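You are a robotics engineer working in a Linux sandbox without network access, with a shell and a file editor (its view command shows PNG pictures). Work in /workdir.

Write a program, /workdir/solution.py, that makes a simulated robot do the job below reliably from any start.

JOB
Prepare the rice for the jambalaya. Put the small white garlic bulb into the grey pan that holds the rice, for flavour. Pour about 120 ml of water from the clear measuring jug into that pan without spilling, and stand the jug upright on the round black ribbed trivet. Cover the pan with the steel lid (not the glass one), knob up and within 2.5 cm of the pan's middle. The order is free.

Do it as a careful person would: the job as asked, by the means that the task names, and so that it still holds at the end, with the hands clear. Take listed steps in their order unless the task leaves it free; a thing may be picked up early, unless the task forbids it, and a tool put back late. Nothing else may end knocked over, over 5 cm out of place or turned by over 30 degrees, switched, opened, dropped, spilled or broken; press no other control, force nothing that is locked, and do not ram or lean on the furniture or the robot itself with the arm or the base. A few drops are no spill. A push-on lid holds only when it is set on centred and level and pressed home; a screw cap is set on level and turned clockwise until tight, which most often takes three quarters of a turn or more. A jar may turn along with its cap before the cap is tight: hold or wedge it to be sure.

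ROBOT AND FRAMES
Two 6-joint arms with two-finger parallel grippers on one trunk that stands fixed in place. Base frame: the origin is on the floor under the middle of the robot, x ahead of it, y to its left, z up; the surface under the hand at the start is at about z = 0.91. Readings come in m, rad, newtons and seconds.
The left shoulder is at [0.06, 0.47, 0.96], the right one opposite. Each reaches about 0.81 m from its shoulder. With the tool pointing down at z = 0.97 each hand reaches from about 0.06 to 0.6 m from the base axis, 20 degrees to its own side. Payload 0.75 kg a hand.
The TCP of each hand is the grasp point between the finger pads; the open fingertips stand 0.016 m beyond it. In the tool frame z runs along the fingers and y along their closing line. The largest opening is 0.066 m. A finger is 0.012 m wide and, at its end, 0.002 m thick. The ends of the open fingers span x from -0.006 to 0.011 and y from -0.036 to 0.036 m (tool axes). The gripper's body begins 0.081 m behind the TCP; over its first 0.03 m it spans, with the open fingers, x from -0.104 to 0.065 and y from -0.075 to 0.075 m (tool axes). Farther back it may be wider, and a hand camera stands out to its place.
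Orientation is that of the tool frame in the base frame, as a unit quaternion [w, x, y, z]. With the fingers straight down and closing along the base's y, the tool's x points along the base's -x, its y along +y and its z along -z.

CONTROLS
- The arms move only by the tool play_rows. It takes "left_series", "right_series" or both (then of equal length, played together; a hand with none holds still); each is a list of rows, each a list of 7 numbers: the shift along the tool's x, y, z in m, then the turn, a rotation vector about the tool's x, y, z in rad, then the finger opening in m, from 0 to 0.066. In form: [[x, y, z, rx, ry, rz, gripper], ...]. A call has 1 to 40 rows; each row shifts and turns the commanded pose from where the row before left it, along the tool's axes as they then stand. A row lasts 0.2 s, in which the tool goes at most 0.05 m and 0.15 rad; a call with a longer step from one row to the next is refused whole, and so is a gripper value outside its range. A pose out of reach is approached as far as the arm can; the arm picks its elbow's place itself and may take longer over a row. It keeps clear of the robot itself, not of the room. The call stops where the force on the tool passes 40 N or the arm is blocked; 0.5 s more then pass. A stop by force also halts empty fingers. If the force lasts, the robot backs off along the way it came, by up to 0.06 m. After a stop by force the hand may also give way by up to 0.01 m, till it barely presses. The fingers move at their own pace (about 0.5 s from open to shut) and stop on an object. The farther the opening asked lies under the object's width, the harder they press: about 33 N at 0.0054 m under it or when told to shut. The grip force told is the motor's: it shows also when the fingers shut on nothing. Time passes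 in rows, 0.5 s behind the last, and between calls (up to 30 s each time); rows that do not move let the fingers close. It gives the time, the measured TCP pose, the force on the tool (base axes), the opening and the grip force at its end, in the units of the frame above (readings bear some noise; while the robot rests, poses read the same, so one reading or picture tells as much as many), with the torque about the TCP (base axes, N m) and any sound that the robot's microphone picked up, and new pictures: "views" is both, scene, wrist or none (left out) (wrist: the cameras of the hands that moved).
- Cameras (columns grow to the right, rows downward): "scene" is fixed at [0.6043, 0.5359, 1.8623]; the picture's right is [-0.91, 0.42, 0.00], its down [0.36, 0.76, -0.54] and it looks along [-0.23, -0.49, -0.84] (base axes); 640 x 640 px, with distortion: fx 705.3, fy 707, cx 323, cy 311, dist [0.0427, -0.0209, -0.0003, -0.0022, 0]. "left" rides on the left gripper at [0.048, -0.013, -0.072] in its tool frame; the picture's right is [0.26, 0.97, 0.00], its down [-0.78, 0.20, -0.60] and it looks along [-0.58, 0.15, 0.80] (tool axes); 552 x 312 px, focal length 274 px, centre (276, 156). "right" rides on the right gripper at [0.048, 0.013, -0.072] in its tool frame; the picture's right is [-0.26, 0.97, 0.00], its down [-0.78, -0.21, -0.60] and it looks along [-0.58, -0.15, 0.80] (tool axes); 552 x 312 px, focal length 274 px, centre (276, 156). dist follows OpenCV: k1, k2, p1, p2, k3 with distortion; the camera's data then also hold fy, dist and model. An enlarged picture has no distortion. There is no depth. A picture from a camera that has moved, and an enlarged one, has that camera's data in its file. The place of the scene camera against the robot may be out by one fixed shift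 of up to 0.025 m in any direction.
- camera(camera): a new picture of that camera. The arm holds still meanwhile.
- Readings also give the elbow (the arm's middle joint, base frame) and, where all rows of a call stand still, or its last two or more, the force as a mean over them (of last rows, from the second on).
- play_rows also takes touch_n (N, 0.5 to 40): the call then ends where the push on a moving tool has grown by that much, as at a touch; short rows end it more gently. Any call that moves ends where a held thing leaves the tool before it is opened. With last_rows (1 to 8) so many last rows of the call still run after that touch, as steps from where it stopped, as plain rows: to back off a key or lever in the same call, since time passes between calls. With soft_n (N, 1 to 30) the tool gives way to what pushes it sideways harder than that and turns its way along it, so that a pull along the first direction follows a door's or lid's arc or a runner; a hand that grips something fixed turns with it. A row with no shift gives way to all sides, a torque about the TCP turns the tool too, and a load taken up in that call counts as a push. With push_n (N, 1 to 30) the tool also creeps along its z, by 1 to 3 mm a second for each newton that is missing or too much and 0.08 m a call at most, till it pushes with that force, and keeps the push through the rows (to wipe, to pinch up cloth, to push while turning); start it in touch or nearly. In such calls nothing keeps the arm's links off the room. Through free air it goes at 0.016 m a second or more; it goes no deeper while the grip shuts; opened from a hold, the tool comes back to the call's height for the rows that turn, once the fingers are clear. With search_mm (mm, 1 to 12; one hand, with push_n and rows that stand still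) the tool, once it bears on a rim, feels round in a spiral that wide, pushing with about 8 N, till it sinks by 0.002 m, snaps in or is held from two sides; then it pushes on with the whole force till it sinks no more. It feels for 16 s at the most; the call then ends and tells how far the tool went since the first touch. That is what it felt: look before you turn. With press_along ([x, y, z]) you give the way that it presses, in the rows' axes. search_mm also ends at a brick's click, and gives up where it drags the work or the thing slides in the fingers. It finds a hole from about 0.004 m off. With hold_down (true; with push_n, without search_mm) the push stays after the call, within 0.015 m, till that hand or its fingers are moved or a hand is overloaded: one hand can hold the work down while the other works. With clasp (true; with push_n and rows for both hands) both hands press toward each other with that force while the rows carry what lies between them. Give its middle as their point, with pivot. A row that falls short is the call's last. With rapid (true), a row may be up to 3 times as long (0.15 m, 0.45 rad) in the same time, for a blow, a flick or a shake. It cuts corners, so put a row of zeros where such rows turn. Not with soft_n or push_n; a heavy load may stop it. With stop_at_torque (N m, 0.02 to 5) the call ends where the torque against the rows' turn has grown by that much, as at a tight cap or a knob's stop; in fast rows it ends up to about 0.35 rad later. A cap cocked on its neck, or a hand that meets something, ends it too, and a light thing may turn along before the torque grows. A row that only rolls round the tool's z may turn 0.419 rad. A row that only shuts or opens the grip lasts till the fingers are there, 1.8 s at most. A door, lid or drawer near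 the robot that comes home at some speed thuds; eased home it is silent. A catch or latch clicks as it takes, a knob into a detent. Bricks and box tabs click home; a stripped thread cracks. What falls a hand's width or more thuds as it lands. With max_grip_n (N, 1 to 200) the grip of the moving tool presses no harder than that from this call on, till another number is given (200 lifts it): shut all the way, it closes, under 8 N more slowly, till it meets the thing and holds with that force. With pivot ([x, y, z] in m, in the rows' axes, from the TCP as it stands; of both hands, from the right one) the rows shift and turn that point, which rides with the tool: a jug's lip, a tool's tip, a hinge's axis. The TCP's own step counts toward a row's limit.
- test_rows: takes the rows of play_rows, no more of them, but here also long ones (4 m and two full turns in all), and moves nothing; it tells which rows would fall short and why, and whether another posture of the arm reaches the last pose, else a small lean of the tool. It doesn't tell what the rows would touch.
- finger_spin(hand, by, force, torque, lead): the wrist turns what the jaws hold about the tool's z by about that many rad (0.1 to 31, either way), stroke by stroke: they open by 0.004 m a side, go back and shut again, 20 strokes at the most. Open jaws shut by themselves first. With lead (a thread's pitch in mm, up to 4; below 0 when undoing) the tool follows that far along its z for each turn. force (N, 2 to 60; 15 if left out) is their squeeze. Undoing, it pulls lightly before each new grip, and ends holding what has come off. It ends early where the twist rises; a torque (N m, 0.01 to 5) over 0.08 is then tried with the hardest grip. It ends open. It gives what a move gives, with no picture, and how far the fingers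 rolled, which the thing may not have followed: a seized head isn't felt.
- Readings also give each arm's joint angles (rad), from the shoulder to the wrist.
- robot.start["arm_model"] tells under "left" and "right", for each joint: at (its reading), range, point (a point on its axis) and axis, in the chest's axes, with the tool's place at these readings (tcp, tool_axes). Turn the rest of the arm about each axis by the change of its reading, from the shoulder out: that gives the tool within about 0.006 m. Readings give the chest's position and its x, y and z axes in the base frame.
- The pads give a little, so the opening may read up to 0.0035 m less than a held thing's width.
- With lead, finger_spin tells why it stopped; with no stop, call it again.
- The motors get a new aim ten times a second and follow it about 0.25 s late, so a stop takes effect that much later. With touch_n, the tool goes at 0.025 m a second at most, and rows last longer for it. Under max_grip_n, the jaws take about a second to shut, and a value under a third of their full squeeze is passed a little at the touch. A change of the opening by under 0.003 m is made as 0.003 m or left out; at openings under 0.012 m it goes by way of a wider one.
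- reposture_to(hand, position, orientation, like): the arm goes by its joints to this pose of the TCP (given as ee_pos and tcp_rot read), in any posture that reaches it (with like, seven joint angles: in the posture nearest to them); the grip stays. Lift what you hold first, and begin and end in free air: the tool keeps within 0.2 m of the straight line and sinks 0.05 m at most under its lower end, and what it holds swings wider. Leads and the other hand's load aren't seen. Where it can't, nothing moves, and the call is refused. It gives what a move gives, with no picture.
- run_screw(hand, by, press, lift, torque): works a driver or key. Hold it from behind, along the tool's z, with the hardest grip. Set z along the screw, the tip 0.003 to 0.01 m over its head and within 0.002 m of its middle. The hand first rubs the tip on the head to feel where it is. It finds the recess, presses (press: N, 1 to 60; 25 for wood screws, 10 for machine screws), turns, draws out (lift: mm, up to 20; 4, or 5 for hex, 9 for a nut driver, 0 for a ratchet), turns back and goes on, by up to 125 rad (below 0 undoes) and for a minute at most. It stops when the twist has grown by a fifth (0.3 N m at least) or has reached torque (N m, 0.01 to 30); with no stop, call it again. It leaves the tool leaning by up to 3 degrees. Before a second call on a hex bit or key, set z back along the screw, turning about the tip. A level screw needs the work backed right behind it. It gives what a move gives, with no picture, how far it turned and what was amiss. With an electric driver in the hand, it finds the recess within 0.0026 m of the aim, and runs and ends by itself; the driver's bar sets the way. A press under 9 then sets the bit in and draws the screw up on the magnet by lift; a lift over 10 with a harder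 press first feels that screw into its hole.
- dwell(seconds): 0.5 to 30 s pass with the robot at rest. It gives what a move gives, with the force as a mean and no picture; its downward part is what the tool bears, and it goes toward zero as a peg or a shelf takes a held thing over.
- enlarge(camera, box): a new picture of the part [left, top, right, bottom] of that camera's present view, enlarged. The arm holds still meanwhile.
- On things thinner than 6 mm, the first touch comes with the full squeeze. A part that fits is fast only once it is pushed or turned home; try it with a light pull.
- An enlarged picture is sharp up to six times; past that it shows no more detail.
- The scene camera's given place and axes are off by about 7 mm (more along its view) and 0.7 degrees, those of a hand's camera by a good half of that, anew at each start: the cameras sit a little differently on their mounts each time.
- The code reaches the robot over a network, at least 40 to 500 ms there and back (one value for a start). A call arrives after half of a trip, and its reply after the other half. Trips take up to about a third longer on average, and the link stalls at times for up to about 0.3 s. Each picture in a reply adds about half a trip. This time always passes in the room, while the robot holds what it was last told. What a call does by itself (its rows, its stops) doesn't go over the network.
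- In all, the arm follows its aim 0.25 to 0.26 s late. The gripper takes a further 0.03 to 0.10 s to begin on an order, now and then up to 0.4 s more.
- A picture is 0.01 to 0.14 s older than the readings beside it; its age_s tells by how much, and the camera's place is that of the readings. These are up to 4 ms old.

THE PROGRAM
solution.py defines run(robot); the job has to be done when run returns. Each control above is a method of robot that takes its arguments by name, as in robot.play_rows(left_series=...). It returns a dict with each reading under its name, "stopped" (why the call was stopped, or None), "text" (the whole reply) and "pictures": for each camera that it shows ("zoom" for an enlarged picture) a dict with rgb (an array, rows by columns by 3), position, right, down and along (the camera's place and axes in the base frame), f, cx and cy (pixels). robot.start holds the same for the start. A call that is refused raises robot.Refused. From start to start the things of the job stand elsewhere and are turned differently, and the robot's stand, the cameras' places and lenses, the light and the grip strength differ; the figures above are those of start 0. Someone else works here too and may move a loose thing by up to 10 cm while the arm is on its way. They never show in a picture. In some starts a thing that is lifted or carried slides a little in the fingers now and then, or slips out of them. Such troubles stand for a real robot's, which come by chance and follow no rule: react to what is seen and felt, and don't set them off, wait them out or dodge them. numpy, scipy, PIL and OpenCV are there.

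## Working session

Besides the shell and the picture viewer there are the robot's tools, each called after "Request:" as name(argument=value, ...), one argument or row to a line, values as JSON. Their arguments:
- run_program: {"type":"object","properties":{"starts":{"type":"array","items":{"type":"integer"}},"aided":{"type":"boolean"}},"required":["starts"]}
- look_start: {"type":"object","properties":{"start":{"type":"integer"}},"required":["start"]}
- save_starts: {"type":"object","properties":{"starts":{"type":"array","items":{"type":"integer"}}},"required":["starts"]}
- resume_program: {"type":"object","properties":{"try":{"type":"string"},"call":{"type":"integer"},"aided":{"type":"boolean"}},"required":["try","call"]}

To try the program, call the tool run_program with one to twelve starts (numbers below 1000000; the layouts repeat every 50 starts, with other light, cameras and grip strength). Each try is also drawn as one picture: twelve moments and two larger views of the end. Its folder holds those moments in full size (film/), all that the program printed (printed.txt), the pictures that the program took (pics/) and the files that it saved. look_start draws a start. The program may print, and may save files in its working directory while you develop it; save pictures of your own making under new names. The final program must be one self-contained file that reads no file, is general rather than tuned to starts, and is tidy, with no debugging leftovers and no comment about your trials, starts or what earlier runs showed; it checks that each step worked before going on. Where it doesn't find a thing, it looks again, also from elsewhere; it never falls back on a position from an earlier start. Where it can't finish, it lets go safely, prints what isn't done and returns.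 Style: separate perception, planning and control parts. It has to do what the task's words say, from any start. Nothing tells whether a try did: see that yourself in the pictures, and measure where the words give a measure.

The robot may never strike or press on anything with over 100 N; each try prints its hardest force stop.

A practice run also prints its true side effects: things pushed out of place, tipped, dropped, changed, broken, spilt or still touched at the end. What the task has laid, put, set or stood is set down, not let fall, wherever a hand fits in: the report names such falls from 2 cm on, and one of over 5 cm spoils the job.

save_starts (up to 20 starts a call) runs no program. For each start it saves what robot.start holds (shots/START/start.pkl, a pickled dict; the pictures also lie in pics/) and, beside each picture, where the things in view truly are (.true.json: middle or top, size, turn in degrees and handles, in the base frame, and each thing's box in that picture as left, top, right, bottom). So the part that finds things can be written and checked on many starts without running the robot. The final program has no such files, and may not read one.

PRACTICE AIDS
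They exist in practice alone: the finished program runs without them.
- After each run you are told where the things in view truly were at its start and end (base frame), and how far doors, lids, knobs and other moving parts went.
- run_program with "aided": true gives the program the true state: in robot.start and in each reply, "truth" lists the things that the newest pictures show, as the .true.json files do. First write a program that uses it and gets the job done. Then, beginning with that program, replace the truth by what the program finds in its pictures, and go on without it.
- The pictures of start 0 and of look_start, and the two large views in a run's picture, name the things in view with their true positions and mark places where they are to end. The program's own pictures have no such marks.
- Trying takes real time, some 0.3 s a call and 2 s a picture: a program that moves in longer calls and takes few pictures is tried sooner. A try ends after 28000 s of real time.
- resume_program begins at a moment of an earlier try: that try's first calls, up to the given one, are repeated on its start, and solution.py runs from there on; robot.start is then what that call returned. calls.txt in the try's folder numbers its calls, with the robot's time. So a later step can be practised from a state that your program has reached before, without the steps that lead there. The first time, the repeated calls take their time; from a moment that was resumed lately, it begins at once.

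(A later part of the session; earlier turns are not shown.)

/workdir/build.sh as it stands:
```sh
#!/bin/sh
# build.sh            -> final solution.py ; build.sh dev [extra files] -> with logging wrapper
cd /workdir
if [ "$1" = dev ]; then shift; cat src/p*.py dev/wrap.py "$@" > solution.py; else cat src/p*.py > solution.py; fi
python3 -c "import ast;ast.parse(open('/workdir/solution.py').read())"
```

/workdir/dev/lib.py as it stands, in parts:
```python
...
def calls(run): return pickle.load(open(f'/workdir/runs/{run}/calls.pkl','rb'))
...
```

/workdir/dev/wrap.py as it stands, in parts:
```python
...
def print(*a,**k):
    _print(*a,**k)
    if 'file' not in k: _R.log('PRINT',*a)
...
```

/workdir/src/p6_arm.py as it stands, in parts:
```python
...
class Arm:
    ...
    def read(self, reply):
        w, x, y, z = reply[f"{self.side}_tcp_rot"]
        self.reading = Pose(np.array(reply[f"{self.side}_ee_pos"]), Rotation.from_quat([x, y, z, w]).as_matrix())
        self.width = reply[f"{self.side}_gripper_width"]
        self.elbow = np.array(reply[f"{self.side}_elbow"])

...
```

View /workdir/pics/a.png

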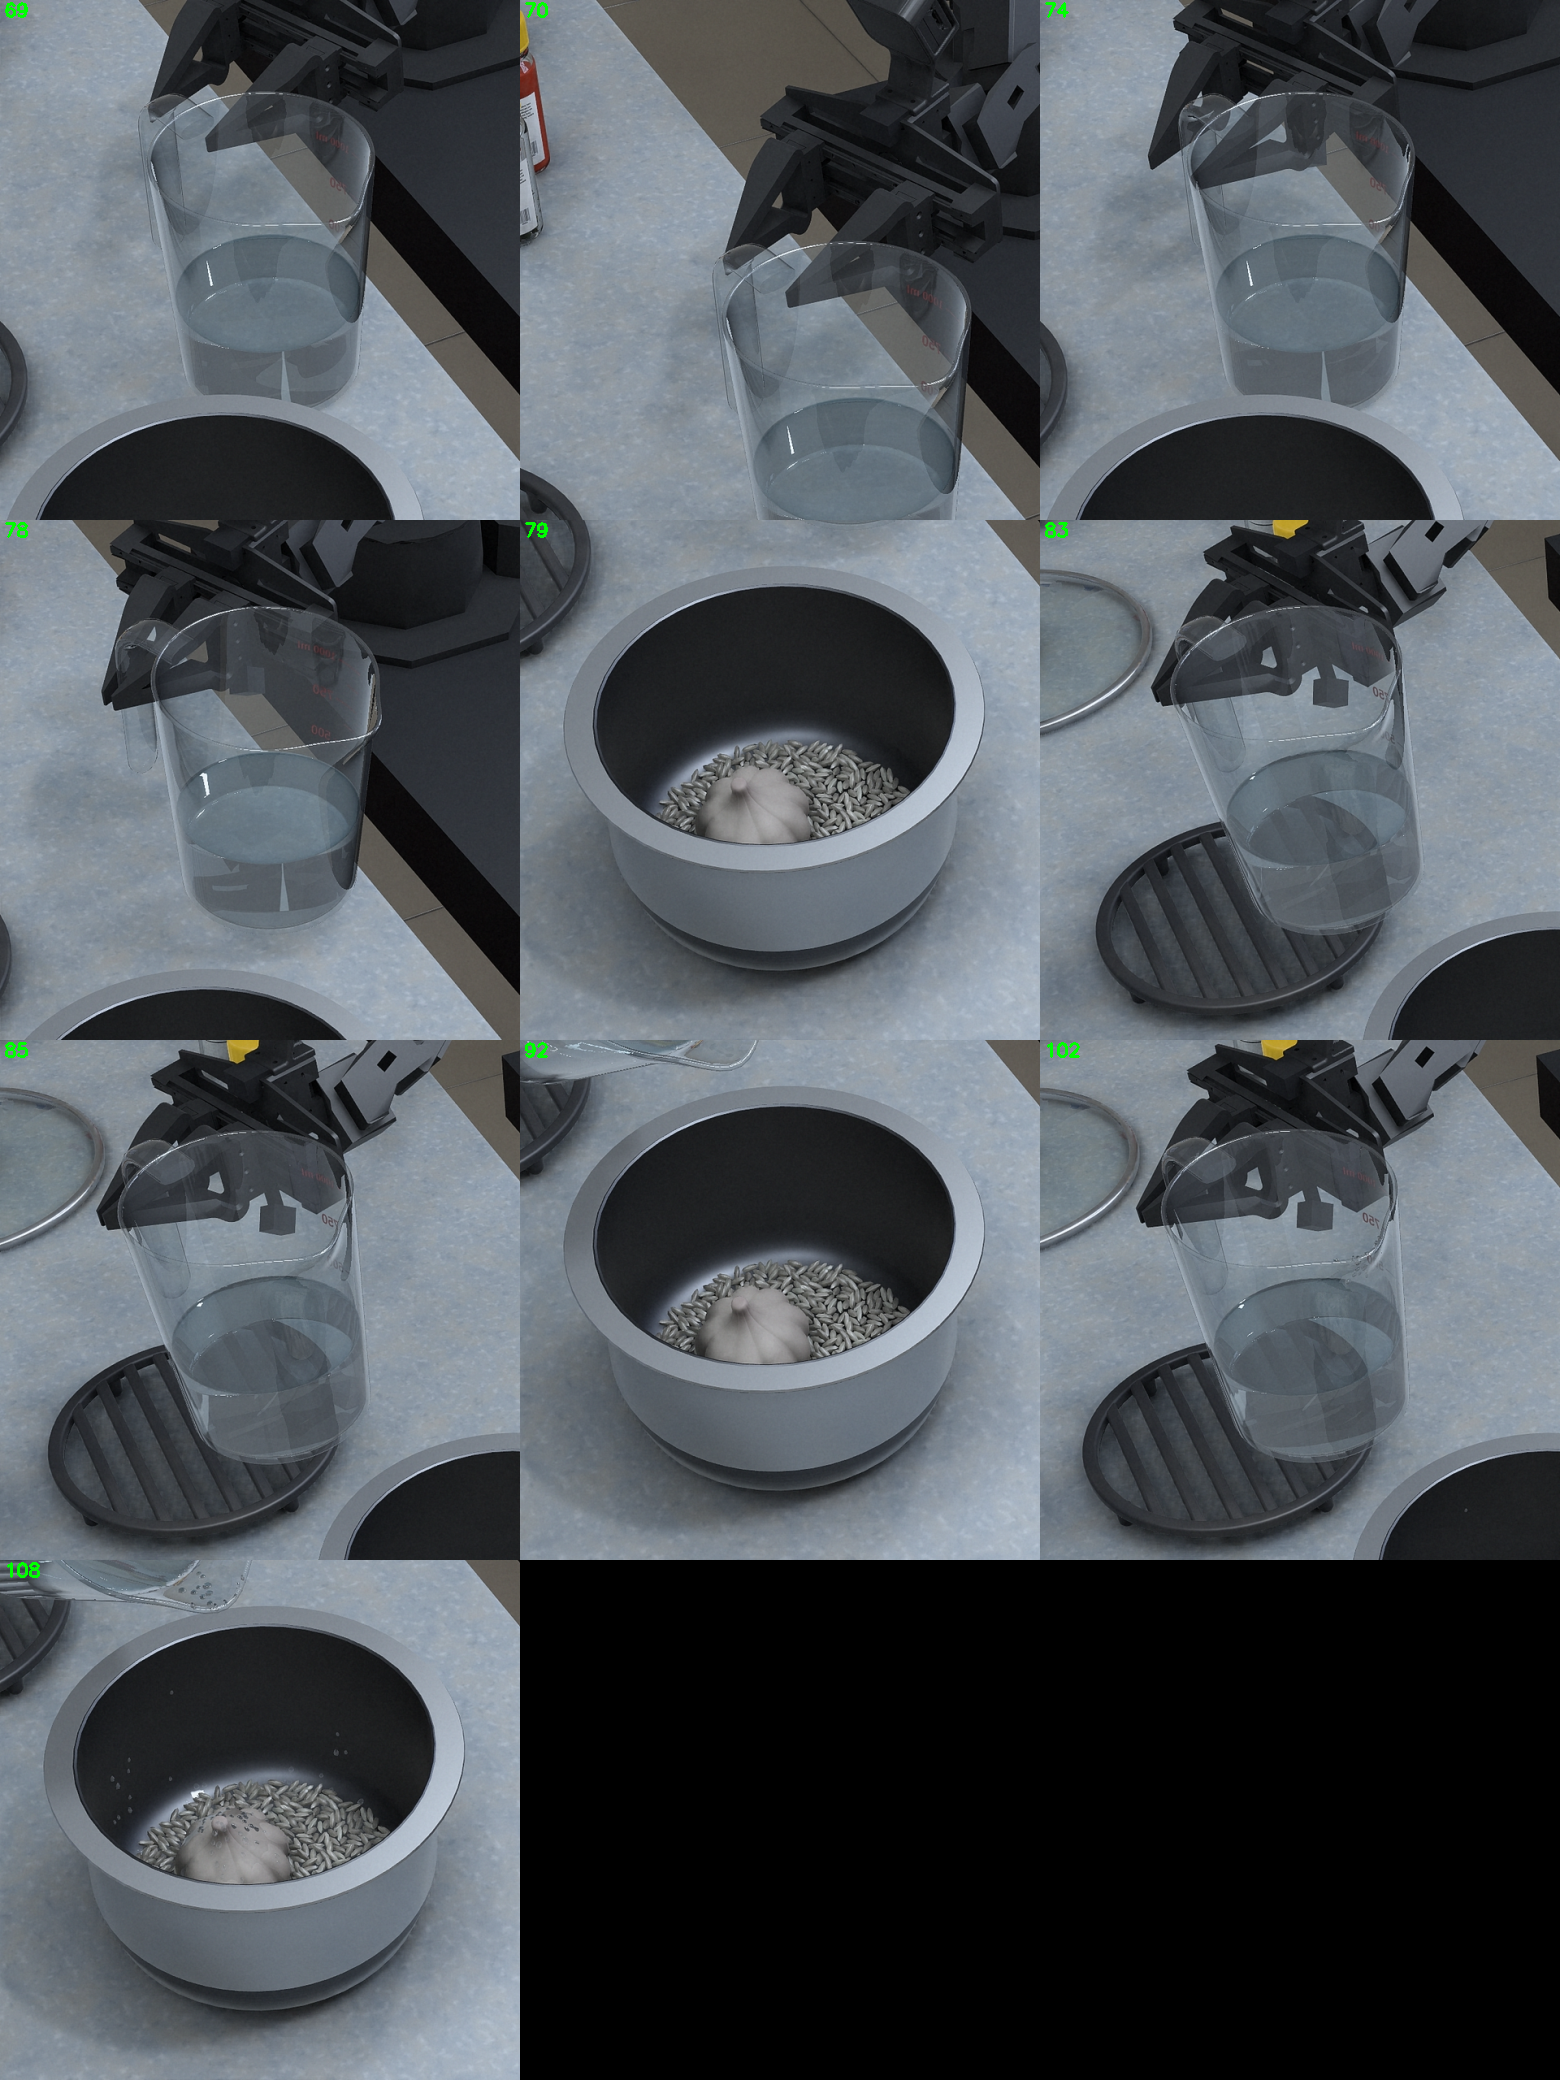

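```bash
cd /workdir && ./build.sh dev && cat dev/jgrip.py
```

```text
import sys,re,glob,numpy as np
for d in sys.argv[1:]:
  for f in sorted(glob.glob(f'runs/{d}*/log.txt')):
    L=open(f).read().split('\n'); plan=None; fing=[]
    for i,l in enumerate(L):
        m=re.search(r'plan the jug ([\d.]+) .*heading (-?\d+) lean (\d+)',l)
        if m: plan=m; fing=[]
        m=re.search(r'fingers (None|in tool (\[.*?\]) turn (\[.*?\]))',l)
        if m: fing.append(re.sub(r'\s+',' ',(m[2] or 'None')+(m[3] or '')).replace(', ',','))
        if 'grip jug rim=False' in l or 'jug is not where it was.' in l:
            dr=[x for x in L[:i] if 'drift jug' in x][-1]
            o=f"{f[5:17]} h{plan[2]:>4} L{plan[3]} "+' '.join(fing)+' D'+re.search(r'sup (\S+)',dr)[1][:4]+re.search(r'shift (\[.*?\])',dr)[1].replace(' ','')
            if 'grip' in l:
                h=[x for x in L[i:i+4] if 'held' in x]
                if h and 'shift' in h[0]:
                    s=np.array(eval(re.search(r'shift (\[.*?\])',h[0])[1]),float); a=np.radians(float(plan[2]))
                    t=re.search(r'turn \[(.*?)\]',h[0])[1].split()
                    o+=f" w{l.split('width ')[1][:6]} ahead {s[0]*np.cos(a)+s[1]*np.sin(a):.0f} left {-s[0]*np.sin(a)+s[1]*np.cos(a):.0f} up {s[2]:.0f} yaw {t[2]}"
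            else: o+=' PUSHED'
            print(o)
```

Request:
run_program(
  starts=[205,208],
  aided=true,
)

```text
start 205: the program ran to its end; ended at 452 s after 186 calls; force stops 0; side effects: none; picture: runs/032_start205/film.png
truly, at the start (base frame, m): garlic bulb middle [0.364, 0.221, 0.936], turned 8.0 degrees; rice pan middle [0.429, -0.001, 0.962], turned 99.0 degrees; measuring jug middle [0.368, -0.237, 0.982], turned -143.0 degrees; trivet top [0.59, -0.24, 0.928], turned 90.0 degrees; steel lid middle [0.557, 0.232, 0.937], turned 178.0 degrees; rice pan rim top [0.429, -0.001, 1.014], turned 99.0 degrees; lid middle [0.44, -0.53, 1.004], turned 90.0 degrees; lid middle [0.41, -0.6, 1.004], turned 90.0 degrees; oregano jar middle [0.44, -0.53, 0.96], turned 90.0 degrees; paprika jar middle [0.41, -0.6, 0.96], turned 90.0 degrees; salt shaker middle [0.43, -0.67, 0.954], turned 90.0 degrees; pepper mill middle [0.38, -0.75, 1.0], turned 90.0 degrees; hot sauce bottle middle [0.4, -0.85, 1.001], turned 90.0 degrees; trivet middle [0.59, -0.24, 0.919], turned 90.0 degrees
truly, at the end (base frame, m): rice pan middle [0.429, -0.001, 0.962], turned 99.0 degrees; measuring jug middle [0.575, -0.244, 1.0], turned -168.0 degrees; trivet top [0.59, -0.24, 0.928], turned 90.0 degrees; steel lid middle [0.431, -0.002, 1.035], turned 142.0 degrees; rice pan rim top [0.429, -0.001, 1.014], turned 99.0 degrees; lid middle [0.41, -0.6, 1.004], turned 90.0 degrees; lid middle [0.44, -0.53, 1.004], turned 90.0 degrees; paprika jar middle [0.41, -0.6, 0.96], turned 90.0 degrees; pepper mill middle [0.38, -0.75, 1.0], turned 90.0 degrees; oregano jar middle [0.44, -0.53, 0.96], turned 90.0 degrees; salt shaker middle [0.43, -0.67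, 0.954], turned 90.0 degrees; hot sauce bottle middle [0.4, -0.85, 1.001], turned 90.0 degrees; onion middle [0.4, 0.89, 0.949], turned 90.0 degrees
truly, parts that move: kitchen timer's dial turns from 0 (shut) to 355 (open) degrees: 0 at the start, 0 to 0 on the way, 0 at the end
Trying again, because the pan is not where it was.
Trying again, because the pan is not where it was.
Water poured into the pan: 116 ml
Done.

start 208: the program ran to its end; ended at 425 s after 158 calls; force stops 0; side effects: none; picture: runs/032_start208/film.png
truly, at the start (base frame, m): garlic bulb middle [0.419, 0.307, 0.936], turned -172.0 degrees; rice pan middle [0.495, 0.131, 0.962], turned -4.0 degrees; measuring jug middle [0.376, -0.086, 0.982], turned -77.0 degrees; trivet top [0.59, -0.14, 0.928], turned 90.0 degrees; steel lid middle [0.664, 0.364, 0.937], turned 97.0 degrees; rice pan rim top [0.495, 0.131, 1.014], turned -4.0 degrees; lid middle [0.41, -0.5, 1.004], turned 90.0 degrees; lid middle [0.44, -0.43, 1.004], turned 90.0 degrees; paprika jar middle [0.41, -0.5, 0.96], turned 90.0 degrees; oregano jar middle [0.44, -0.43, 0.96], turned 90.0 degrees; pepper mill middle [0.38, -0.65, 1.0], turned 90.0 degrees; salt shaker middle [0.43, -0.57, 0.954], turned 90.0 degrees; lid middle [0.4, -0.75, 1.087], turned 90.0 degrees; hot sauce bottle middle [0.4, -0.75, 1.001], turned 90.0 degrees; glass lid middle [0.665, -0.52, 0.949], turned 115.0 degrees
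truly, at the end (base frame, m): rice pan middle [0.496, 0.131, 0.962], turned -4.0 degrees; measuring jug middle [0.585, -0.153, 1.0], turned -121.0 degrees; steel lid middle [0.495, 0.131, 1.035], turned 60.0 degrees; rice pan rim top [0.496, 0.131, 1.014], turned -4.0 degrees; lid middle [0.41, -0.5, 1.004], turned 90.0 degrees; pepper mill middle [0.38, -0.65, 1.0], turned 90.0 degrees; lid middle [0.4, -0.75, 1.087], turned 90.0 degrees; paprika jar middle [0.41, -0.5, 0.96], turned 90.0 degrees; lid middle [0.44, -0.43, 1.004], turned 90.0 degrees; salt shaker middle [0.43, -0.57, 0.954], turned 90.0 degrees; hot sauce bottle middle [0.4, -0.75, 1.001], turned 90.0 degrees; oregano jar middle [0.44, -0.43, 0.96], turned 90.0 degrees
truly, parts that move: heat dial turns from 0 (shut) to 180 (open) degrees: 0 at the start, 0 to 0 on the way, 0 at the end; kitchen timer's dial turns from 0 (shut) to 355 (open) degrees: 0 at the start, 0 to 0 on the way, 0 at the end
Water poured into the pan: 134 ml
Done.
```

```bash
cd /workdir && cat > dev/probe.py <<'EOF'
import numpy as np, cv2
from scipy.spatial.transform import Rotation
def run(robot):
    s=robot.start
    print([l for l in s['text'].split('\n') if not l.startswith(('left','chest'))])
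    r=robot.camera(camera='right'); r2=robot.camera(camera='scene')
    print([t for t in r2.get('truth',[]) if 'jug' in t['name']])
EOF
cp dev/probe.py solution.py; python3 dev/jgrip.py 032 023 021; grep -n "grip jug" -A75 runs/032_start205/log.txt | cut -c1-200 | head -90
```

```text
032_start205 h 116 L69 [-4,-12,0][ 2.4 -6.6 -1.8] [0,-7,-2][1.7 0.6 0.1] D0.97[2,2,-4] w0.0094 ahead 3 left 5 up -4 yaw -0.5
032_start205 h  83 L76 [-10,-7,8][-0.3 -0.6 -0.1] [-1,-14,0][ 5.2 -3.3 -0.1] D0.94[1,2,-4] w0.0097 ahead 6 left 7 up -4 yaw 2.2
032_start208 h  24 L83 [0,4,3][0.6 1.5 0.2] [-1,-3,2][ 1. 0.5 -0.4] D0.89[-2,-1,-2] w0.0069 ahead -4 left -0 up 0 yaw 1.4
023_start135 h  63 L69 [-1,-3,1][3.3 2.1 0.9] [0,-3,-2][0.6 0.5 0.2] D0.83[0,-5,-5] w0.007  ahead -7 left -2 up -6 yaw 1.
023_start136 h -44 L69 [-2,0,3][2.4 4.3 1.2] [-1,-2,3][-0.6 -5. -0.7] D0.98[-3,2,-5] w0.0078 ahead -2 left -1 up -9 yaw -0.6
023_start137 h  20 L69 [-3,2,6][3.6 2.6 1.1] [-1,-5,2][ 0.6 -2.6 -0.3] D0.89[0,2,1] w0.0071 ahead -4 left -3 up -4 yaw 0.2
023_start138 h   0 L69 [-3,5,5][5.8 2.3 1.4] [-8,-13,9][ 4.2 -2.5 0.5] D0.77[0,0,1] w0.0083 ahead 2 left -9 up -6 yaw 1.7
023_start139 h  26 L69 [-1,2,2][ 0.3 4.1 -0.1] [0,-7,3][ 2.8 -1.1 0.5] D0.97[-3,-1,-5] w0.009  ahead -1 left 5 up -13 yaw 0.7
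023_start140 h   9 L69 [1,2,-1][-2. 2.8 -1. ] [1,-1,-4][ 2.3 -0.3 -0.6] D0.97[0,2,-4] w0.0078 ahead -2 left 3 up -2 yaw 2.1
023_start141 h  36 L69 [-5,5,4][-1.3 0.1 0.3] [-3,0,6][-0.2 -0. 0.5] D0.96[0,2,-5] w0.007  ahead 1 left 1 up -4 yaw -0.4
023_start142 h  32 L69 [0,6,0][0.1 2.6 1.8] [0,2,1][ 0.2 -0.2 0.1] D0.84[-3,-3,-6] w0.0089 ahead 1 left -1 up -10 yaw 3.3
023_start143 h  -2 L69 [-3,-1,3][ 2.3 -1.2 -0.8] [-1,1,2][-0.9 0.2 -0.3] D0.86[-2,3,-6] w0.0074 ahead -7 left 1 up -9 yaw -1.9
023_start145 h  17 L69 [0,-2,0][0.6 1.8 0.7] [1,-7,1][0.6 1.5 0.1] D0.96[-1,0,-1] w0.0064 ahead 1 left 6 up -2 yaw 0.
023_start146 h  34 L69 [-3,-3,5][2.2 2.3 1.4] [0,-4,-2][1.6 2.9 0.3] D0.85[-4,-4,-6] w0.0072 ahead -10 left -3 up -9 yaw 1.9
023_start147 h  74 L63 [-2,-2,2][ 0.6 -0.5 -0.5] [1,-1,-1][ 0.7 0.2 -0.2] D0.89[-3,1,-4] w0.0078 ahead 1 left 1 up -4 yaw -0.3
021_start103 h  -3 L63 [0,-1,1][0.7 3.5 0.4] [1,-8,2][ 2. 2. -0.] D0.90[0,0,0] w0.0086 ahead 6 left 5 up -4 yaw 2.3
021_start120 h   7 L57 [-3,1,3][0.5 2.4 2.1] [-2,-6,3][3.4 1. 1.8] D0.88[-3,-2,-5] w0.0086 ahead -5 left -7 up -11 yaw 0.2
021_start122 h  82 L69 [-5,-8,3][ 0.9 -0.9 1.4] [1,-1,-1][ 1.7 0.3 -0.8] D0.97[1,2,-5] w0.0086 ahead -2 left -0 up -4 yaw -0.6
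021_start123 h  62 L69 [-2,3,4][-1.6 2.1 -1.1] [0,-2,-1][ 1.2 -6.7 0.6] D0.79[-3,-3,-5] w0.0062 ahead -1 left 3 up -1 yaw 0.2
021_start124 h  -4 L57 [0,3,1][ 0.7 -0.1 0.5] [0,0,1][-0.5 -0. 0.3] D0.96[-3,0,-4] w0.0084 ahead -7 left -3 up -10 yaw 1.8
021_start125 h   7 L69 [-4,-2,5][ 2.4 0.5 -0.2] [-1,2,2][ 0.1 -1.6 0. ] D0.93[-1,2,-5] w0.007  ahead -3 left -1 up -7 yaw -1.3
021_start128 h  -7 L76 [-1,10,-3][-3.6 -1.6 -0.7] [-1,7,-5][-2.8 0.8 -0.5] D0.93[-2,4,-7] w0.0063 ahead 1 left 6 up -8 yaw -0.9
021_start129 h  68 L76 [1,-3,-3][-1.3 1.7 -7.5] [-1,-4,-3][ 2. 2.9 -2.9] D0.75[-1,-2,-3] w0.0099 ahead 9 left 2 up -5 yaw -5.6
021_start131 h -19 L69 [2,6,1][1.7 1.6 0.5] [-1,-1,1][0.6 0.6 0.3] D0.87[0,-4,-5] w0.0062 ahead 1 left -10 up -8 yaw -3.4
021_start132 h  92 L69 [1,0,0][-0.7 -0.1 0. ] [1,-3,0][ 1.7 0.3 -0.1] D0.97[-1,0,-1] w0.007  ahead 1 left 1 up 0 yaw 0.3
021_start133 h  31 L69 [-1,3,0][-0.2 0.2 -2.1] [-3,8,4][-2.9 0. 0.3] D0.88[-1,2,-4] w0.007  ahead 2 left 3 up -7 yaw 0.1
021_start134 h -19 L83 [1,6,2][0.2 1.4 0.2] [-1,-1,2][ 1.8 0.2 -0.2] D0.79[-1,-7,-6] w0.0068 ahead -1 left -11 up -5 yaw 1.2
49:[64 130s] grip jug rim=False width 0.0094 truth [0.365, -0.239, 0.982]
50-[66 132s] locate_held_jug jug sup 0.90/0.81/0.48 shift [-6, 0, -4] turn [-0.4  0.5 -0.5] tilt 5.8 true [-9, 3, 7] t6 y-1
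51-[67 132s] confirm pan sup 0.95/0.84/1.00 shift [0, 0, 0] turn [-0. -0. -0.] tilt 0.0 true [-10, 6, 0] t0
52-[67 132s] plan the side of the pan 0.84 [ 0.1511 -0.1081  1.1009] heading 114 lean 72
53-[68 141s] settle right left [1, 0, 5] 2.2deg q2 [-48, -1] offset [-3, 8, -1] twist [ 1.1 -2.2  0.2]
54-[69 141s] locate_held_jug jug sup 0.70/0.61/0.41 shift [-6, -6, 3] turn [-4.3  1.1  2.1] tilt 6.3 true [-13, -2, 12] t6 y-1
55-[70 147s] settle right left [3, -1, -1] 0.3deg q2 [-48, 6] offset [-8, 2, 6] twist [ 1.1 -2.2  0.2]
56-[71 147s] locate_held_jug jug sup 0.78/0.72/0.49 shift [5, 5, -4] turn [ 0.6  0.1 -0.9] tilt 0.6 true [-9, 10, -1] t1 y-1
57-[73 153s] settle right left [-1, -1, 2] 0.4deg q2 [-66, 6] offset [-3, 8, 2] twist [ 1.1 -2.2  0.2]
58-[74 153s] locate_held_jug jug sup 0.82/0.75/0.45 shift [0, -1, 0] turn [-0.1  0.1 -0.2] tilt 0.4 true [-8, 9, -2] t0 y-0
59-[74 153s] water 376.0 keeps at 57.09
60-[75 162s] settle right left [0, -1, 3] 0.6deg q2 [-66, 0] offset [-3, 8, 2] twist [ 1.1 -2.2  0.2]
61-[76 162s] drift pan sup 0.34/0.31/0.28 REJECTED shift [0, 0, -1] turn [-0.1  0.1 -0. ] tilt 0.2 true [-9, 6, -1] t0
62-[77 168s] tip raised Setback('the pan is not where it was')
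63-[77 168s] PRINT Trying again, because the pan is not where it was.
64-[78 168s] confirm pan sup 0.94/0.82/0.96 shift [0, 0, 0] turn [-0.1 -0.   0. ] tilt 0.1 true [-10, 6, 0] t0
65-[78 168s] plan the side of the pan 0.76 [ 0.1511 -0.1082  1.1009] heading 113 lean 75
66-[79 172s] settle right left [0, -1, -1] 0.4deg q2 [-56, -1] offset [-3, 8, 2] twist [ 1.1 -2.2  0.2]
67-[80 172s] locate_held_jug jug sup 0.83/0.76/0.47 shift [-1, -1, 1] turn [-0.5 -0.2  0.3] tilt 0.3 true [-7, 9, 1] t1 y-1
68-[81 172s] locate_held_jug jug sup 0.84/0.73/0.48 shift [0, 1, -2] turn [ 0.1  0.1 -0.2] tilt 0.3 true [-7, 10, -1] t1 y-1
69-[81 172s] water 376.0 keeps at 57.09
70-[82 184s] settle right left [0, 0, 3] 0.6deg q2 [-56, -5] offset [-4, 6, 3] twist [ 1.1 -2.2  0.2]
71-[83 184s] drift pan sup 0.31/0.29/0.28 REJECTED shift [-2, 0, 1] turn [ 0.1  0.1 -0. ] tilt 0.1 true [-11, 7, 1] t0
72-[84 190s] tip raised Setback('the pan is not where it was')
73-[84 190s] PRINT Trying again, because the pan is not where it was.
74-[84 190s] plan a place for the jug on the counter 0.05 [ 0.2761 -0.2354  1.0464] heading 101 lean 76
75-[85 194s] settle right left [0, -1, -3] 0.8deg q2 [-59, 9] offset [-4, 6, 3] twist [ 1.1 -2.2  0.2]
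76-[86 194s] locate_held_jug jug sup 0.87/0.81/0.53 shift [8, -13, 1] turn [-1.5 -0.8 -7.6] tilt 2.2 true [-5, 7, 1] t2 y-1
77-[87 199s] settle right left [-1, 0, -2] 0.4deg q2 [-59, 10] offset [3, 6, 2] twist [ 1.1 -2.2  0.2]
78-[88 199s] locate_held_jug jug sup 0.89/0.83/0.51 shift [1, 0, 0] turn [ 0.1 -0.  -0.2] tilt 0.5 true [-7, 10, -3] t1 y-1
79-[93 212s] sink left [-1, -2, 8] truth [0.371, -0.23, 0.984]
80-[95 214s] release width 0.0306 tool [ 0.2762 -0.2196  0.9981]
81-[98 223s] confirm jug sup 0.87/0.79/1.00 shift [11, 1, -4] turn [-0.1 -0.1  0. ] tilt 0.2 true [-7, 9, -4] t0 y0
82-[98 223s] water 365.7 keeps at 57.54
83-[100 230s] register sup 0.68/0.78 tcp [-6, -10, -3] turn [ 0.4  5.1 -1.4]
84-[100 230s] plan the jug 1.04 [ 0.284  -0.2214  1.0075] heading 83 lean 76
85-[101 242s] settle right left [0, 1, 1] 0.5deg q2 [-44, 19] offset [-14, -2, 0] twist [-3.2  3.9  1.7]
86-[102 242s] drift jug sup 0.89/0.75/0.73 shift [1, 2, -4] turn [-0.  -0.2 -0.4] tilt 0.2 true [-7, 9, -4] t0 y-0
87-[103 242s] fingers in tool [-10, -7, 8] turn [-0.3 -0.6 -0.1]
88-[104 245s] settle right left [-2, 1, -2] 0.6deg q2 [-44, 30] offset [-5, 10, 2] twist [-3.5  3.2  1.7]
89-[105 245s] drift jug sup 0.89/0.77/0.90 shift [2, 2, -4] turn [-0.1 -0.2 -0.4] tilt 0.2 true [-7, 9, -4] t0 y-0
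90-[106 245s] fingers in tool [-1, -14, 0] turn [ 5.2 -3.3 -0.1]
91-[107 248s] settle right left [0, -1, -5] 1.2deg q2 [-26, 30] offset [9, 8, 3] twist [ 1.8 -0.   1.6]
92-[108 250s] settle right left [-2, 0, 1] 0.7deg q2 [-26, 14] offset [9, 8, 3] twist [ 1.8 -0.   1.6]
93-[109 252s] settle right left [-1, 1, -1] 0.4deg q2 [-26, 22] offset [9, 8, 3] twist [ 1.8 -0.   1.6]
94-[110 252s] drift jug sup 0.94/0.84/0.72 shift [1, 2, -4] turn [-0.1 -0.1 -0.5] tilt 0.2 true [-7, 8, -4] t0 y-0
95:[111 254s] grip jug rim=False width 0.0097 truth [0.372, -0.231, 0.982]
96-[113 256s] locate_held_jug jug sup 0.88/0.81/0.49 shift [-6, 7, -4] turn [0.8 0.7 2.2] tilt 6.2 true [-15, 4, 6] t6 y-0
97-[114 256s] confirm pan sup 0.95/0.84/1.00 shift [0, 0, 0] turn [-0. -0.  0.] tilt 0.0 true [-10, 6, 0] t0
98-[114 256s] plan the side of the pan 0.69 [ 0.1813 -0.1612  1.1028] heading 124 lean 79
99-[115 264s] settle right left [-1, 1, 2] 2.0deg q2 [-45, 8] offset [3, 11, 0] twist [ 1.8 -0.   1.6]
100-[116 264s] locate_held_jug jug sup 0.87/0.80/0.49 shift [-6, -3, 3] turn [ 0.7 -1.5 -0.2] tilt 1.2 true [-7, 9, -1] t1 y-0
101-[118 271s] settle right left [1, 0, 0] 0.4deg q2 [-45, 10] offset [-4, 8, 1] twist [ 1.8 -0.   1.6]
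102-[119 271s] locate_held_jug jug sup 0.89/0.83/0.48 shift [1, -1, 0] turn [-0.1 -0.2 -0.3] tilt 0.4 true [-8, 11, -2] t0 y-0
103-[119 271s] water 367.3 keeps at 57.47
104-[120 279s] settle right left [-1, -1, 5] 0.6deg q2 [-45, 1] offset [-4, 8, 1] twist [ 1.8 -0.   1.6]
105-[121 279s] drift pan sup 0.49/0.42/0.46 shift [0, 1, -1] turn [-0.2  0.   0. ] tilt 0.2 true [-10, 7, -1] t0
106-[125 297s] tip aimed 59.42 reached 59.34
107-[126 297s] locate_held_jug jug sup 0.89/0.82/0.47 shift [2, 0, 0] turn [ 0.2 -0.5 -0.7] tilt 0.0 true [-7, 12, -3] t0 y-0
108-[126 297s] water 341.2 keeps at 58.64
109-[127 307s] settle right left [0, -1, 2] 0.6deg q2 [-52, -2] offset [-4, 8, 1] twist [ 1.8 -0.   1.6]
110-[128 307s] drift pan sup 0.50/0.41/0.49 shift [0, 1, -1] turn [-0.   0.2 -0. ] tilt 0.2 true [-10, 7, -1] t0
111-[132 325s] tip aimed 63.36 reached 63.19
112-[133 325s] locate_held_jug jug sup 0.87/0.83/0.44 shift [6, -9, 1] turn [-0.6 -0.2 -3.1] tilt 1.0 true [-7, 10, -1] t1 y0
113-[133 325s] water 273.1 keeps at 61.81
114-[135 339s] settle right left [1, 0, -2] 0.2deg q2 [-43, -1] offset [-4, 8, 1] twist [ 1.8 -0.   1.6]
115-[136 339s] drift pan sup 0.65/0.54/0.53 shift [0, 0, 0] turn [-0.   0.2 -0. ] tilt 0.2 true [-10, 7, 0] t0
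116-[141 360s] tip aimed 64.03 reached 63.60
117-[142 360s] locate_held_jug jug sup 0.86/0.77/0.45 shift [10, -12, 10] turn [-2.  -2.6  0.3] tilt 3.2 true [-5, 8, 0] t3 y-1
118-[142 360s] water 255.7 keeps at 62.67
119-[143 360s] confirm trivet sup 0.78/0.76/0.96 shift [-1, 0, 1] turn [ 0.1 -0.4  0. ] tilt 0.4 true [-10, 5, 1] t0
120-[143 360s] plan the trivet 0.05 [ 0.4869 -0.249   1.0663] heading 99 lean 82
121-[144 370s] settle right left [0, 2, -3] 0.7deg q2 [-38, 2] offset [5, -3, 9] twist [ 1.8 -0.   1.6]
122-[145 370s] locate_held_jug jug sup 0.79/0.70/0.51 shift [-2, -6, -3] turn [-0.3  0.1 -0.3] tilt 0.4 true [-5, 9, -3] t0 y-0
123-[146 375s] settle right left [0, 2, 2] 1.5deg q2 [-38, 0] offset [3, -9, 7] twist [ 1.8 -0.   1.6]
124-[147 375s] drift trivet sup 0.52/0.51/0.62 shift [-1, -1, 1] turn [ 0.2 -0.3  0. ] tilt 0.3 true [-10, 5, 1] t0
125-[151 383s] sink left [1, 0, 5] truth [0.575, -0.244, 1.001]
126-[152 383s] drift trivet sup 0.71/0.70/0.60 shift [-1, -1, 1] turn [ 0.1 -0.3 -0. ] tilt 0.3 true [-11, 5, 1] t0
127-[154 385s] release width 0.0309 tool [ 0.4931 -0.2309  1.0157]
128-[157 394s] confirm jug sup 0.74/0.61/1.00 shift [3, 1, -4] turn [ 0.  -0.2 -0.5] tilt 0.2 true [-4, 8, -4] t0 y-1
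129-[157 394s] water 259.7 keeps at 62.47
130-[157 394s] PRINT Water poured into the pan: 116 ml
131-[158 394s] confirm steel lid sup 0.85/0.80/0.85 shift [-1, -1, 1] turn [ 0.  -0.1  0. ] tilt 0.1 true [-10, 3, 1] t0
132-[160 401s] register sup 0.82/0.34 tcp [0, 0, 0] turn [ 0.3  0.3 -1.3]
133-[160 401s] plan the steel lid 0.53 [0.5519 0.2357 0.9549] heading -6 lean 43
134-[161 408s] settle left left [-1, 2, -2] 0.5deg q2 [-39, 7] offset [-7, 9, 2] twist [-1.2  0.5 -0.7]
135-[162 408s] home_in steel lid sup 0.82/0.75/0.64 shift [0, 8, -4] turn [0.8 0.6 0. ] tilt 1.0 
136-[164 413s] settle left left [1, 1, -1] 1.1deg q2 [-37, 5] offset [-8, 2, 5] twist [-0.7 -0.2 -1.2]
137-[165 413s] home_in steel lid sup 0.80/0.75/0.69 shift [0, 1, 2] turn [-0.1  0.1  0. ] tilt 0.1 
138-[165 413s] settle left left [0, 2, 1] 0.9deg q2 [-37, 5] offset [-8, 1, 4] twist [-0.7 -0.3 -1.1]
```

Request:
resume_program(
  try="031_start205",
  call=91,
  aided=true,
)

```text
start 205: the program ran to its end; ended at 231 s after 2 calls; force stops 0; side effects: water jug tipped; water jug is still touched; picture: runs/033_start205/film.png
truly, at the start (base frame, m): garlic bulb middle [0.364, 0.221, 0.936], turned 8.0 degrees; rice pan middle [0.429, -0.001, 0.962], turned 99.0 degrees; measuring jug middle [0.368, -0.237, 0.982], turned -143.0 degrees; trivet top [0.59, -0.24, 0.928], turned 90.0 degrees; steel lid middle [0.557, 0.232, 0.937], turned 178.0 degrees; rice pan rim top [0.429, -0.001, 1.014], turned 99.0 degrees; lid middle [0.44, -0.53, 1.004], turned 90.0 degrees; lid middle [0.41, -0.6, 1.004], turned 90.0 degrees; oregano jar middle [0.44, -0.53, 0.96], turned 90.0 degrees; paprika jar middle [0.41, -0.6, 0.96], turned 90.0 degrees; salt shaker middle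 [0.43, -0.67, 0.954], turned 90.0 degrees; pepper mill middle [0.38, -0.75, 1.0], turned 90.0 degrees; hot sauce bottle middle [0.4, -0.85, 1.001], turned 90.0 degrees; trivet middle [0.59, -0.24, 0.919], turned 90.0 degrees
truly, at the end (base frame, m): garlic bulb middle [0.422, -0.001, 0.942], turned 149.0 degrees; rice pan middle [0.425, 0.0, 0.962], turned 101.0 degrees; measuring jug middle [0.334, -0.094, 1.121], turned -133.0 degrees; trivet top [0.59, -0.24, 0.928], turned 90.0 degrees; steel lid middle [0.557, 0.232, 0.937], turned 178.0 degrees; trivet middle [0.59, -0.24, 0.919], turned 90.0 degrees; onion middle [0.4, 0.89, 0.949], turned 90.0 degrees
['time_s: 230.8', 'right_ee_pos: [0.2946, -0.0802, 1.1893]', 'right_tcp_rot: [-0.033, -0.477, 0.55, 0.685]', 'right_force: [-15.6, -9.2, -10.6]', 'right_ft_torque: [-0.2, -0.04, -0.35]', 'right_gripper_width: 0.003', 'right_grip_force: 32.8', 'right_joint angles: [0.583, 0.307, 0.0, 1.353, 1.492, 1.745, -0.768]', 'right_elbow: [0.1829, -0.3889, 1.228]', "right joints allow a turn about the tool's z of: [3.84, -2.269]"]
[{'name': 'measuring jug', 'centre': [0.334, -0.094, 1.121], 'size': [0.173, 0.12, 0.145], 'yaw': -133.0, 'tilt': 54, 'foot_top_z': [1.008, 1.234], 'handles': [[0.306, -0.125, 1.19]]}]
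```

```bash
cd /workdir; cat > dev/jwidth.py <<'EOF'
exec(open('/workdir/dev/lib.py').read())
import re,os
for d in sorted(glob.glob('/workdir/runs/0*_start*')):
    run=os.path.basename(d)
    if not any(run.startswith(a) for a in sys.argv[1:]) or not os.path.exists(d+'/log.txt'): continue
    L=open(d+'/log.txt').read()
    ns=re.findall(r'\[(\d+) \d+s\] grip jug rim=False',L)
    if not ns: continue
    st,cs,_=calls(run)
    for n in ns:
        o=[]; last=None; t0=None
        for c in cs:
            if c[0]<int(n): continue
            r=c[3]
            if 'right_gripper_width' in r:
                w=r['right_gripper_width']; t0=t0 or r['time_s']
                if w>0.02: o.append(f"OPEN@{r['time_s']-t0:.0f}"); break
                if last is None or abs(w-last)>0.00035: o.append(f"{w*1000:.1f}@{r['time_s']-t0:.0f}"); last=w
                F=r['right_grip_force']
        print(run,f'F{F:.0f}',' '.join(o))
EOF
python3 dev/jwidth.py 020 021 023 029 032; ls runs/033_start205/pics
```

```text
020_start102 F33 6.2@0 5.6@3 OPEN@147
020_start104 F33 7.4@0 6.5@3 OPEN@112
020_start106 F33 7.0@0 5.7@3 OPEN@168
020_start109 F33 7.5@0 6.8@2 6.1@121 OPEN@122
020_start112 F33 8.4@0 5.2@3 3.8@22 3.4@72 OPEN@126
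020_start113 F34 7.5@0 6.5@3 OPEN@114
020_start114 F33 8.6@0 6.2@20 5.8@84 5.0@97 4.2@106 OPEN@133
020_start115 F28 7.3@0 6.1@3 OPEN@121
020_start116 F33 9.6@0 9.2@3 8.8@12 9.2@25 8.8@28 8.4@126 OPEN@127
020_start117 F27 6.6@0 5.7@3 OPEN@139
020_start119 F21 8.7@0 11.5@3 10.6@13 9.8@30 OPEN@166
021_start103 F33 8.6@0 8.1@45 7.6@180 OPEN@183
021_start120 F33 8.6@0 8.1@96 OPEN@182
021_start122 F32 8.6@0 6.2@3 OPEN@119
021_start123 F33 6.2@0 5.6@12 5.0@54 3.7@94 OPEN@114
021_start124 F32 8.4@0 7.8@28 OPEN@95
021_start125 F27 7.0@0 5.7@3 6.2@14 5.5@68 4.1@103 3.2@114 OPEN@150
021_start128 F32 6.3@0 5.9@3 OPEN@122
021_start129 F25 9.9@0 5.1@3 4.2@94 3.7@109 OPEN@136
021_start131 F28 6.2@0 5.4@3 4.5@45 OPEN@118
021_start132 F33 7.0@0 6.2@3 OPEN@98
021_start133 F33 7.0@0 6.0@3 OPEN@140
021_start134 F32 6.8@0 5.5@3 OPEN@87
023_start135 F25 7.0@0 5.9@3 5.2@12 4.4@16 3.7@66 OPEN@116
023_start136 F33 7.8@0 6.6@3 OPEN@103
023_start137 F23 7.1@0 6.0@3 5.4@71 OPEN@124
023_start138 F33 8.3@0 OPEN@108
023_start139 F27 9.0@0 8.4@29 OPEN@127
023_start140 F33 7.8@0 6.7@3 6.3@69 OPEN@101
023_start141 F24 7.0@0 6.4@3 OPEN@135
023_start142 F29 8.9@0 8.4@35 5.9@61 5.3@97 4.7@120 4.0@169 OPEN@182
023_start143 F24 7.4@0 5.9@3 5.2@34 4.4@61 3.3@78 OPEN@119
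023_start145 F33 6.4@0 OPEN@154
023_start146 F20 7.2@0 6.0@3 5.6@22 OPEN@107
023_start147 F33 7.8@0 6.5@3 OPEN@109
029_start148 F33 6.9@0 5.3@3 OPEN@82
029_start148 F33 5.6@0 5.0@3 4.3@56 2.7@65 OPEN@137
029_start149 F21 7.7@0 6.6@3 5.9@34 OPEN@96
029_start149 F21 7.5@0 6.4@3 5.9@83 5.5@156 OPEN@173
029_start150 F22 8.9@0 OPEN@120
029_start150 F22 9.4@0 8.9@3 OPEN@177
029_start151 F33 7.0@0 5.9@3 OPEN@118
029_start151 F33 6.8@0 5.8@2 OPEN@125
032_start205 F33 9.4@0 8.7@3 8.3@33 7.9@65 7.5@82 OPEN@84
032_start205 F33 9.7@0 9.0@3 8.2@72 6.1@84 4.9@104 OPEN@130
032_start208 F33 6.9@0 5.7@3 4.3@200 3.6@206 OPEN@220
117_right.json
117_right.png
118_scene.json
118_scene.png
```

View /workdir/runs/033_start205/pics/117_right.png

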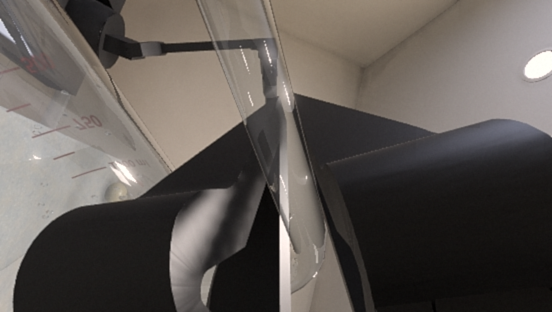

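Request:
resume_program(
  try="031_start205",
  call=93,
  aided=true,
)

```text
start 205: the program ran to its end; ended at 235 s after 2 calls; force stops 0; side effects: water jug tipped; water jug is still touched; picture: runs/034_start205/film.png
truly, at the start (base frame, m): garlic bulb middle [0.364, 0.221, 0.936], turned 8.0 degrees; rice pan middle [0.429, -0.001, 0.962], turned 99.0 degrees; measuring jug middle [0.368, -0.237, 0.982], turned -143.0 degrees; trivet top [0.59, -0.24, 0.928], turned 90.0 degrees; steel lid middle [0.557, 0.232, 0.937], turned 178.0 degrees; rice pan rim top [0.429, -0.001, 1.014], turned 99.0 degrees; lid middle [0.44, -0.53, 1.004], turned 90.0 degrees; lid middle [0.41, -0.6, 1.004], turned 90.0 degrees; oregano jar middle [0.44, -0.53, 0.96], turned 90.0 degrees; paprika jar middle [0.41, -0.6, 0.96], turned 90.0 degrees; salt shaker middle [0.43, -0.67, 0.954], turned 90.0 degrees; pepper mill middle [0.38, -0.75, 1.0], turned 90.0 degrees; hot sauce bottle middle [0.4, -0.85, 1.001], turned 90.0 degrees; trivet middle [0.59, -0.24, 0.919], turned 90.0 degrees
truly, at the end (base frame, m): rice pan middle [0.425, 0.0, 0.962], turned 101.0 degrees; measuring jug middle [0.316, -0.097, 1.119], turned -132.0 degrees; trivet top [0.59, -0.24, 0.928], turned 90.0 degrees; steel lid middle [0.557, 0.232, 0.937], turned 178.0 degrees; trivet middle [0.59, -0.24, 0.919], turned 90.0 degrees; onion middle [0.4, 0.89, 0.949], turned 90.0 degrees
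['time_s: 234.3', 'right_ee_pos: [0.2932, -0.0812, 1.1912]', 'right_tcp_rot: [-0.079, -0.441, 0.575, 0.684]', 'right_force: [-8.6, -4.6, -6.6]', 'right_ft_torque: [-0.19, -0.09, -0.07]', 'right_gripper_width: 0.0049', 'right_grip_force: 32.8', 'right_joint angles: [0.583, 0.305, 0.0, 1.354, 1.503, 1.752, -0.642]', 'right_elbow: [0.1829, -0.3889, 1.228]', "right joints allow a turn about the tool's z of: [3.665, -2.269]"]
[{'name': 'measuring jug', 'centre': [0.316, -0.097, 1.119], 'size': [0.173, 0.12, 0.145], 'yaw': -132.0, 'tilt': 61, 'foot_top_z': [1.007, 1.23], 'handles': [[0.295, -0.122, 1.192]]}]
```

Request:
resume_program(
  try="031_start208",
  call=90,
  aided=true,
)

```text
start 208: the program ran to its end; ended at 245 s after 2 calls; force stops 0; side effects: water jug is still touched; picture: runs/035_start208/film.png
truly, at the start (base frame, m): garlic bulb middle [0.419, 0.307, 0.936], turned -172.0 degrees; rice pan middle [0.495, 0.131, 0.962], turned -4.0 degrees; measuring jug middle [0.376, -0.086, 0.982], turned -77.0 degrees; trivet top [0.59, -0.14, 0.928], turned 90.0 degrees; steel lid middle [0.664, 0.364, 0.937], turned 97.0 degrees; rice pan rim top [0.495, 0.131, 1.014], turned -4.0 degrees; lid middle [0.41, -0.5, 1.004], turned 90.0 degrees; lid middle [0.44, -0.43, 1.004], turned 90.0 degrees; paprika jar middle [0.41, -0.5, 0.96], turned 90.0 degrees; oregano jar middle [0.44, -0.43, 0.96], turned 90.0 degrees; pepper mill middle [0.38, -0.65, 1.0], turned 90.0 degrees; salt shaker middle [0.43, -0.57, 0.954], turned 90.0 degrees; lid middle [0.4, -0.75, 1.087], turned 90.0 degrees; hot sauce bottle middle [0.4, -0.75, 1.001], turned 90.0 degrees; glass lid middle [0.665, -0.52, 0.949], turned 115.0 degrees
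truly, at the end (base frame, m): garlic bulb middle [0.507, 0.122, 0.942], turned 177.0 degrees; rice pan middle [0.495, 0.131, 0.962], turned -4.0 degrees; measuring jug middle [0.534, -0.014, 1.13], turned -74.0 degrees; trivet top [0.59, -0.14, 0.928], turned 90.0 degrees; steel lid middle [0.664, 0.364, 0.937], turned 97.0 degrees; rice pan rim top [0.495, 0.131, 1.014], turned -4.0 degrees; trivet middle [0.59, -0.14, 0.919], turned 90.0 degrees; stoneware crock middle [0.9, -0.1, 1.043], turned -19.0 degrees; slow cooker middle [0.9, -0.1, 0.998], turned -19.0 degrees
['time_s: 244.8', 'right_ee_pos: [0.571, -0.0585, 1.1949]', 'right_tcp_rot: [0.692, -0.276, 0.663, -0.068]', 'right_force: [10.7, 13.4, -6.6]', 'right_ft_torque: [-0.18, -0.22, -0.36]', 'right_gripper_width: 0.0024', 'right_grip_force: 33.0', 'right_joint angles: [0.834, 0.419, 0.0, 1.18, -1.555, 0.538, 1.079]', 'right_elbow: [0.1791, -0.339, 1.21]', "right joints allow a turn about the tool's z of: [1.92, -4.014]"]
[{'name': 'measuring jug', 'centre': [0.534, -0.014, 1.13], 'size': [0.173, 0.12, 0.145], 'yaw': -74.0, 'tilt': 31, 'foot_top_z': [1.021, 1.238], 'handles': [[0.552, -0.076, 1.178]]}]
```

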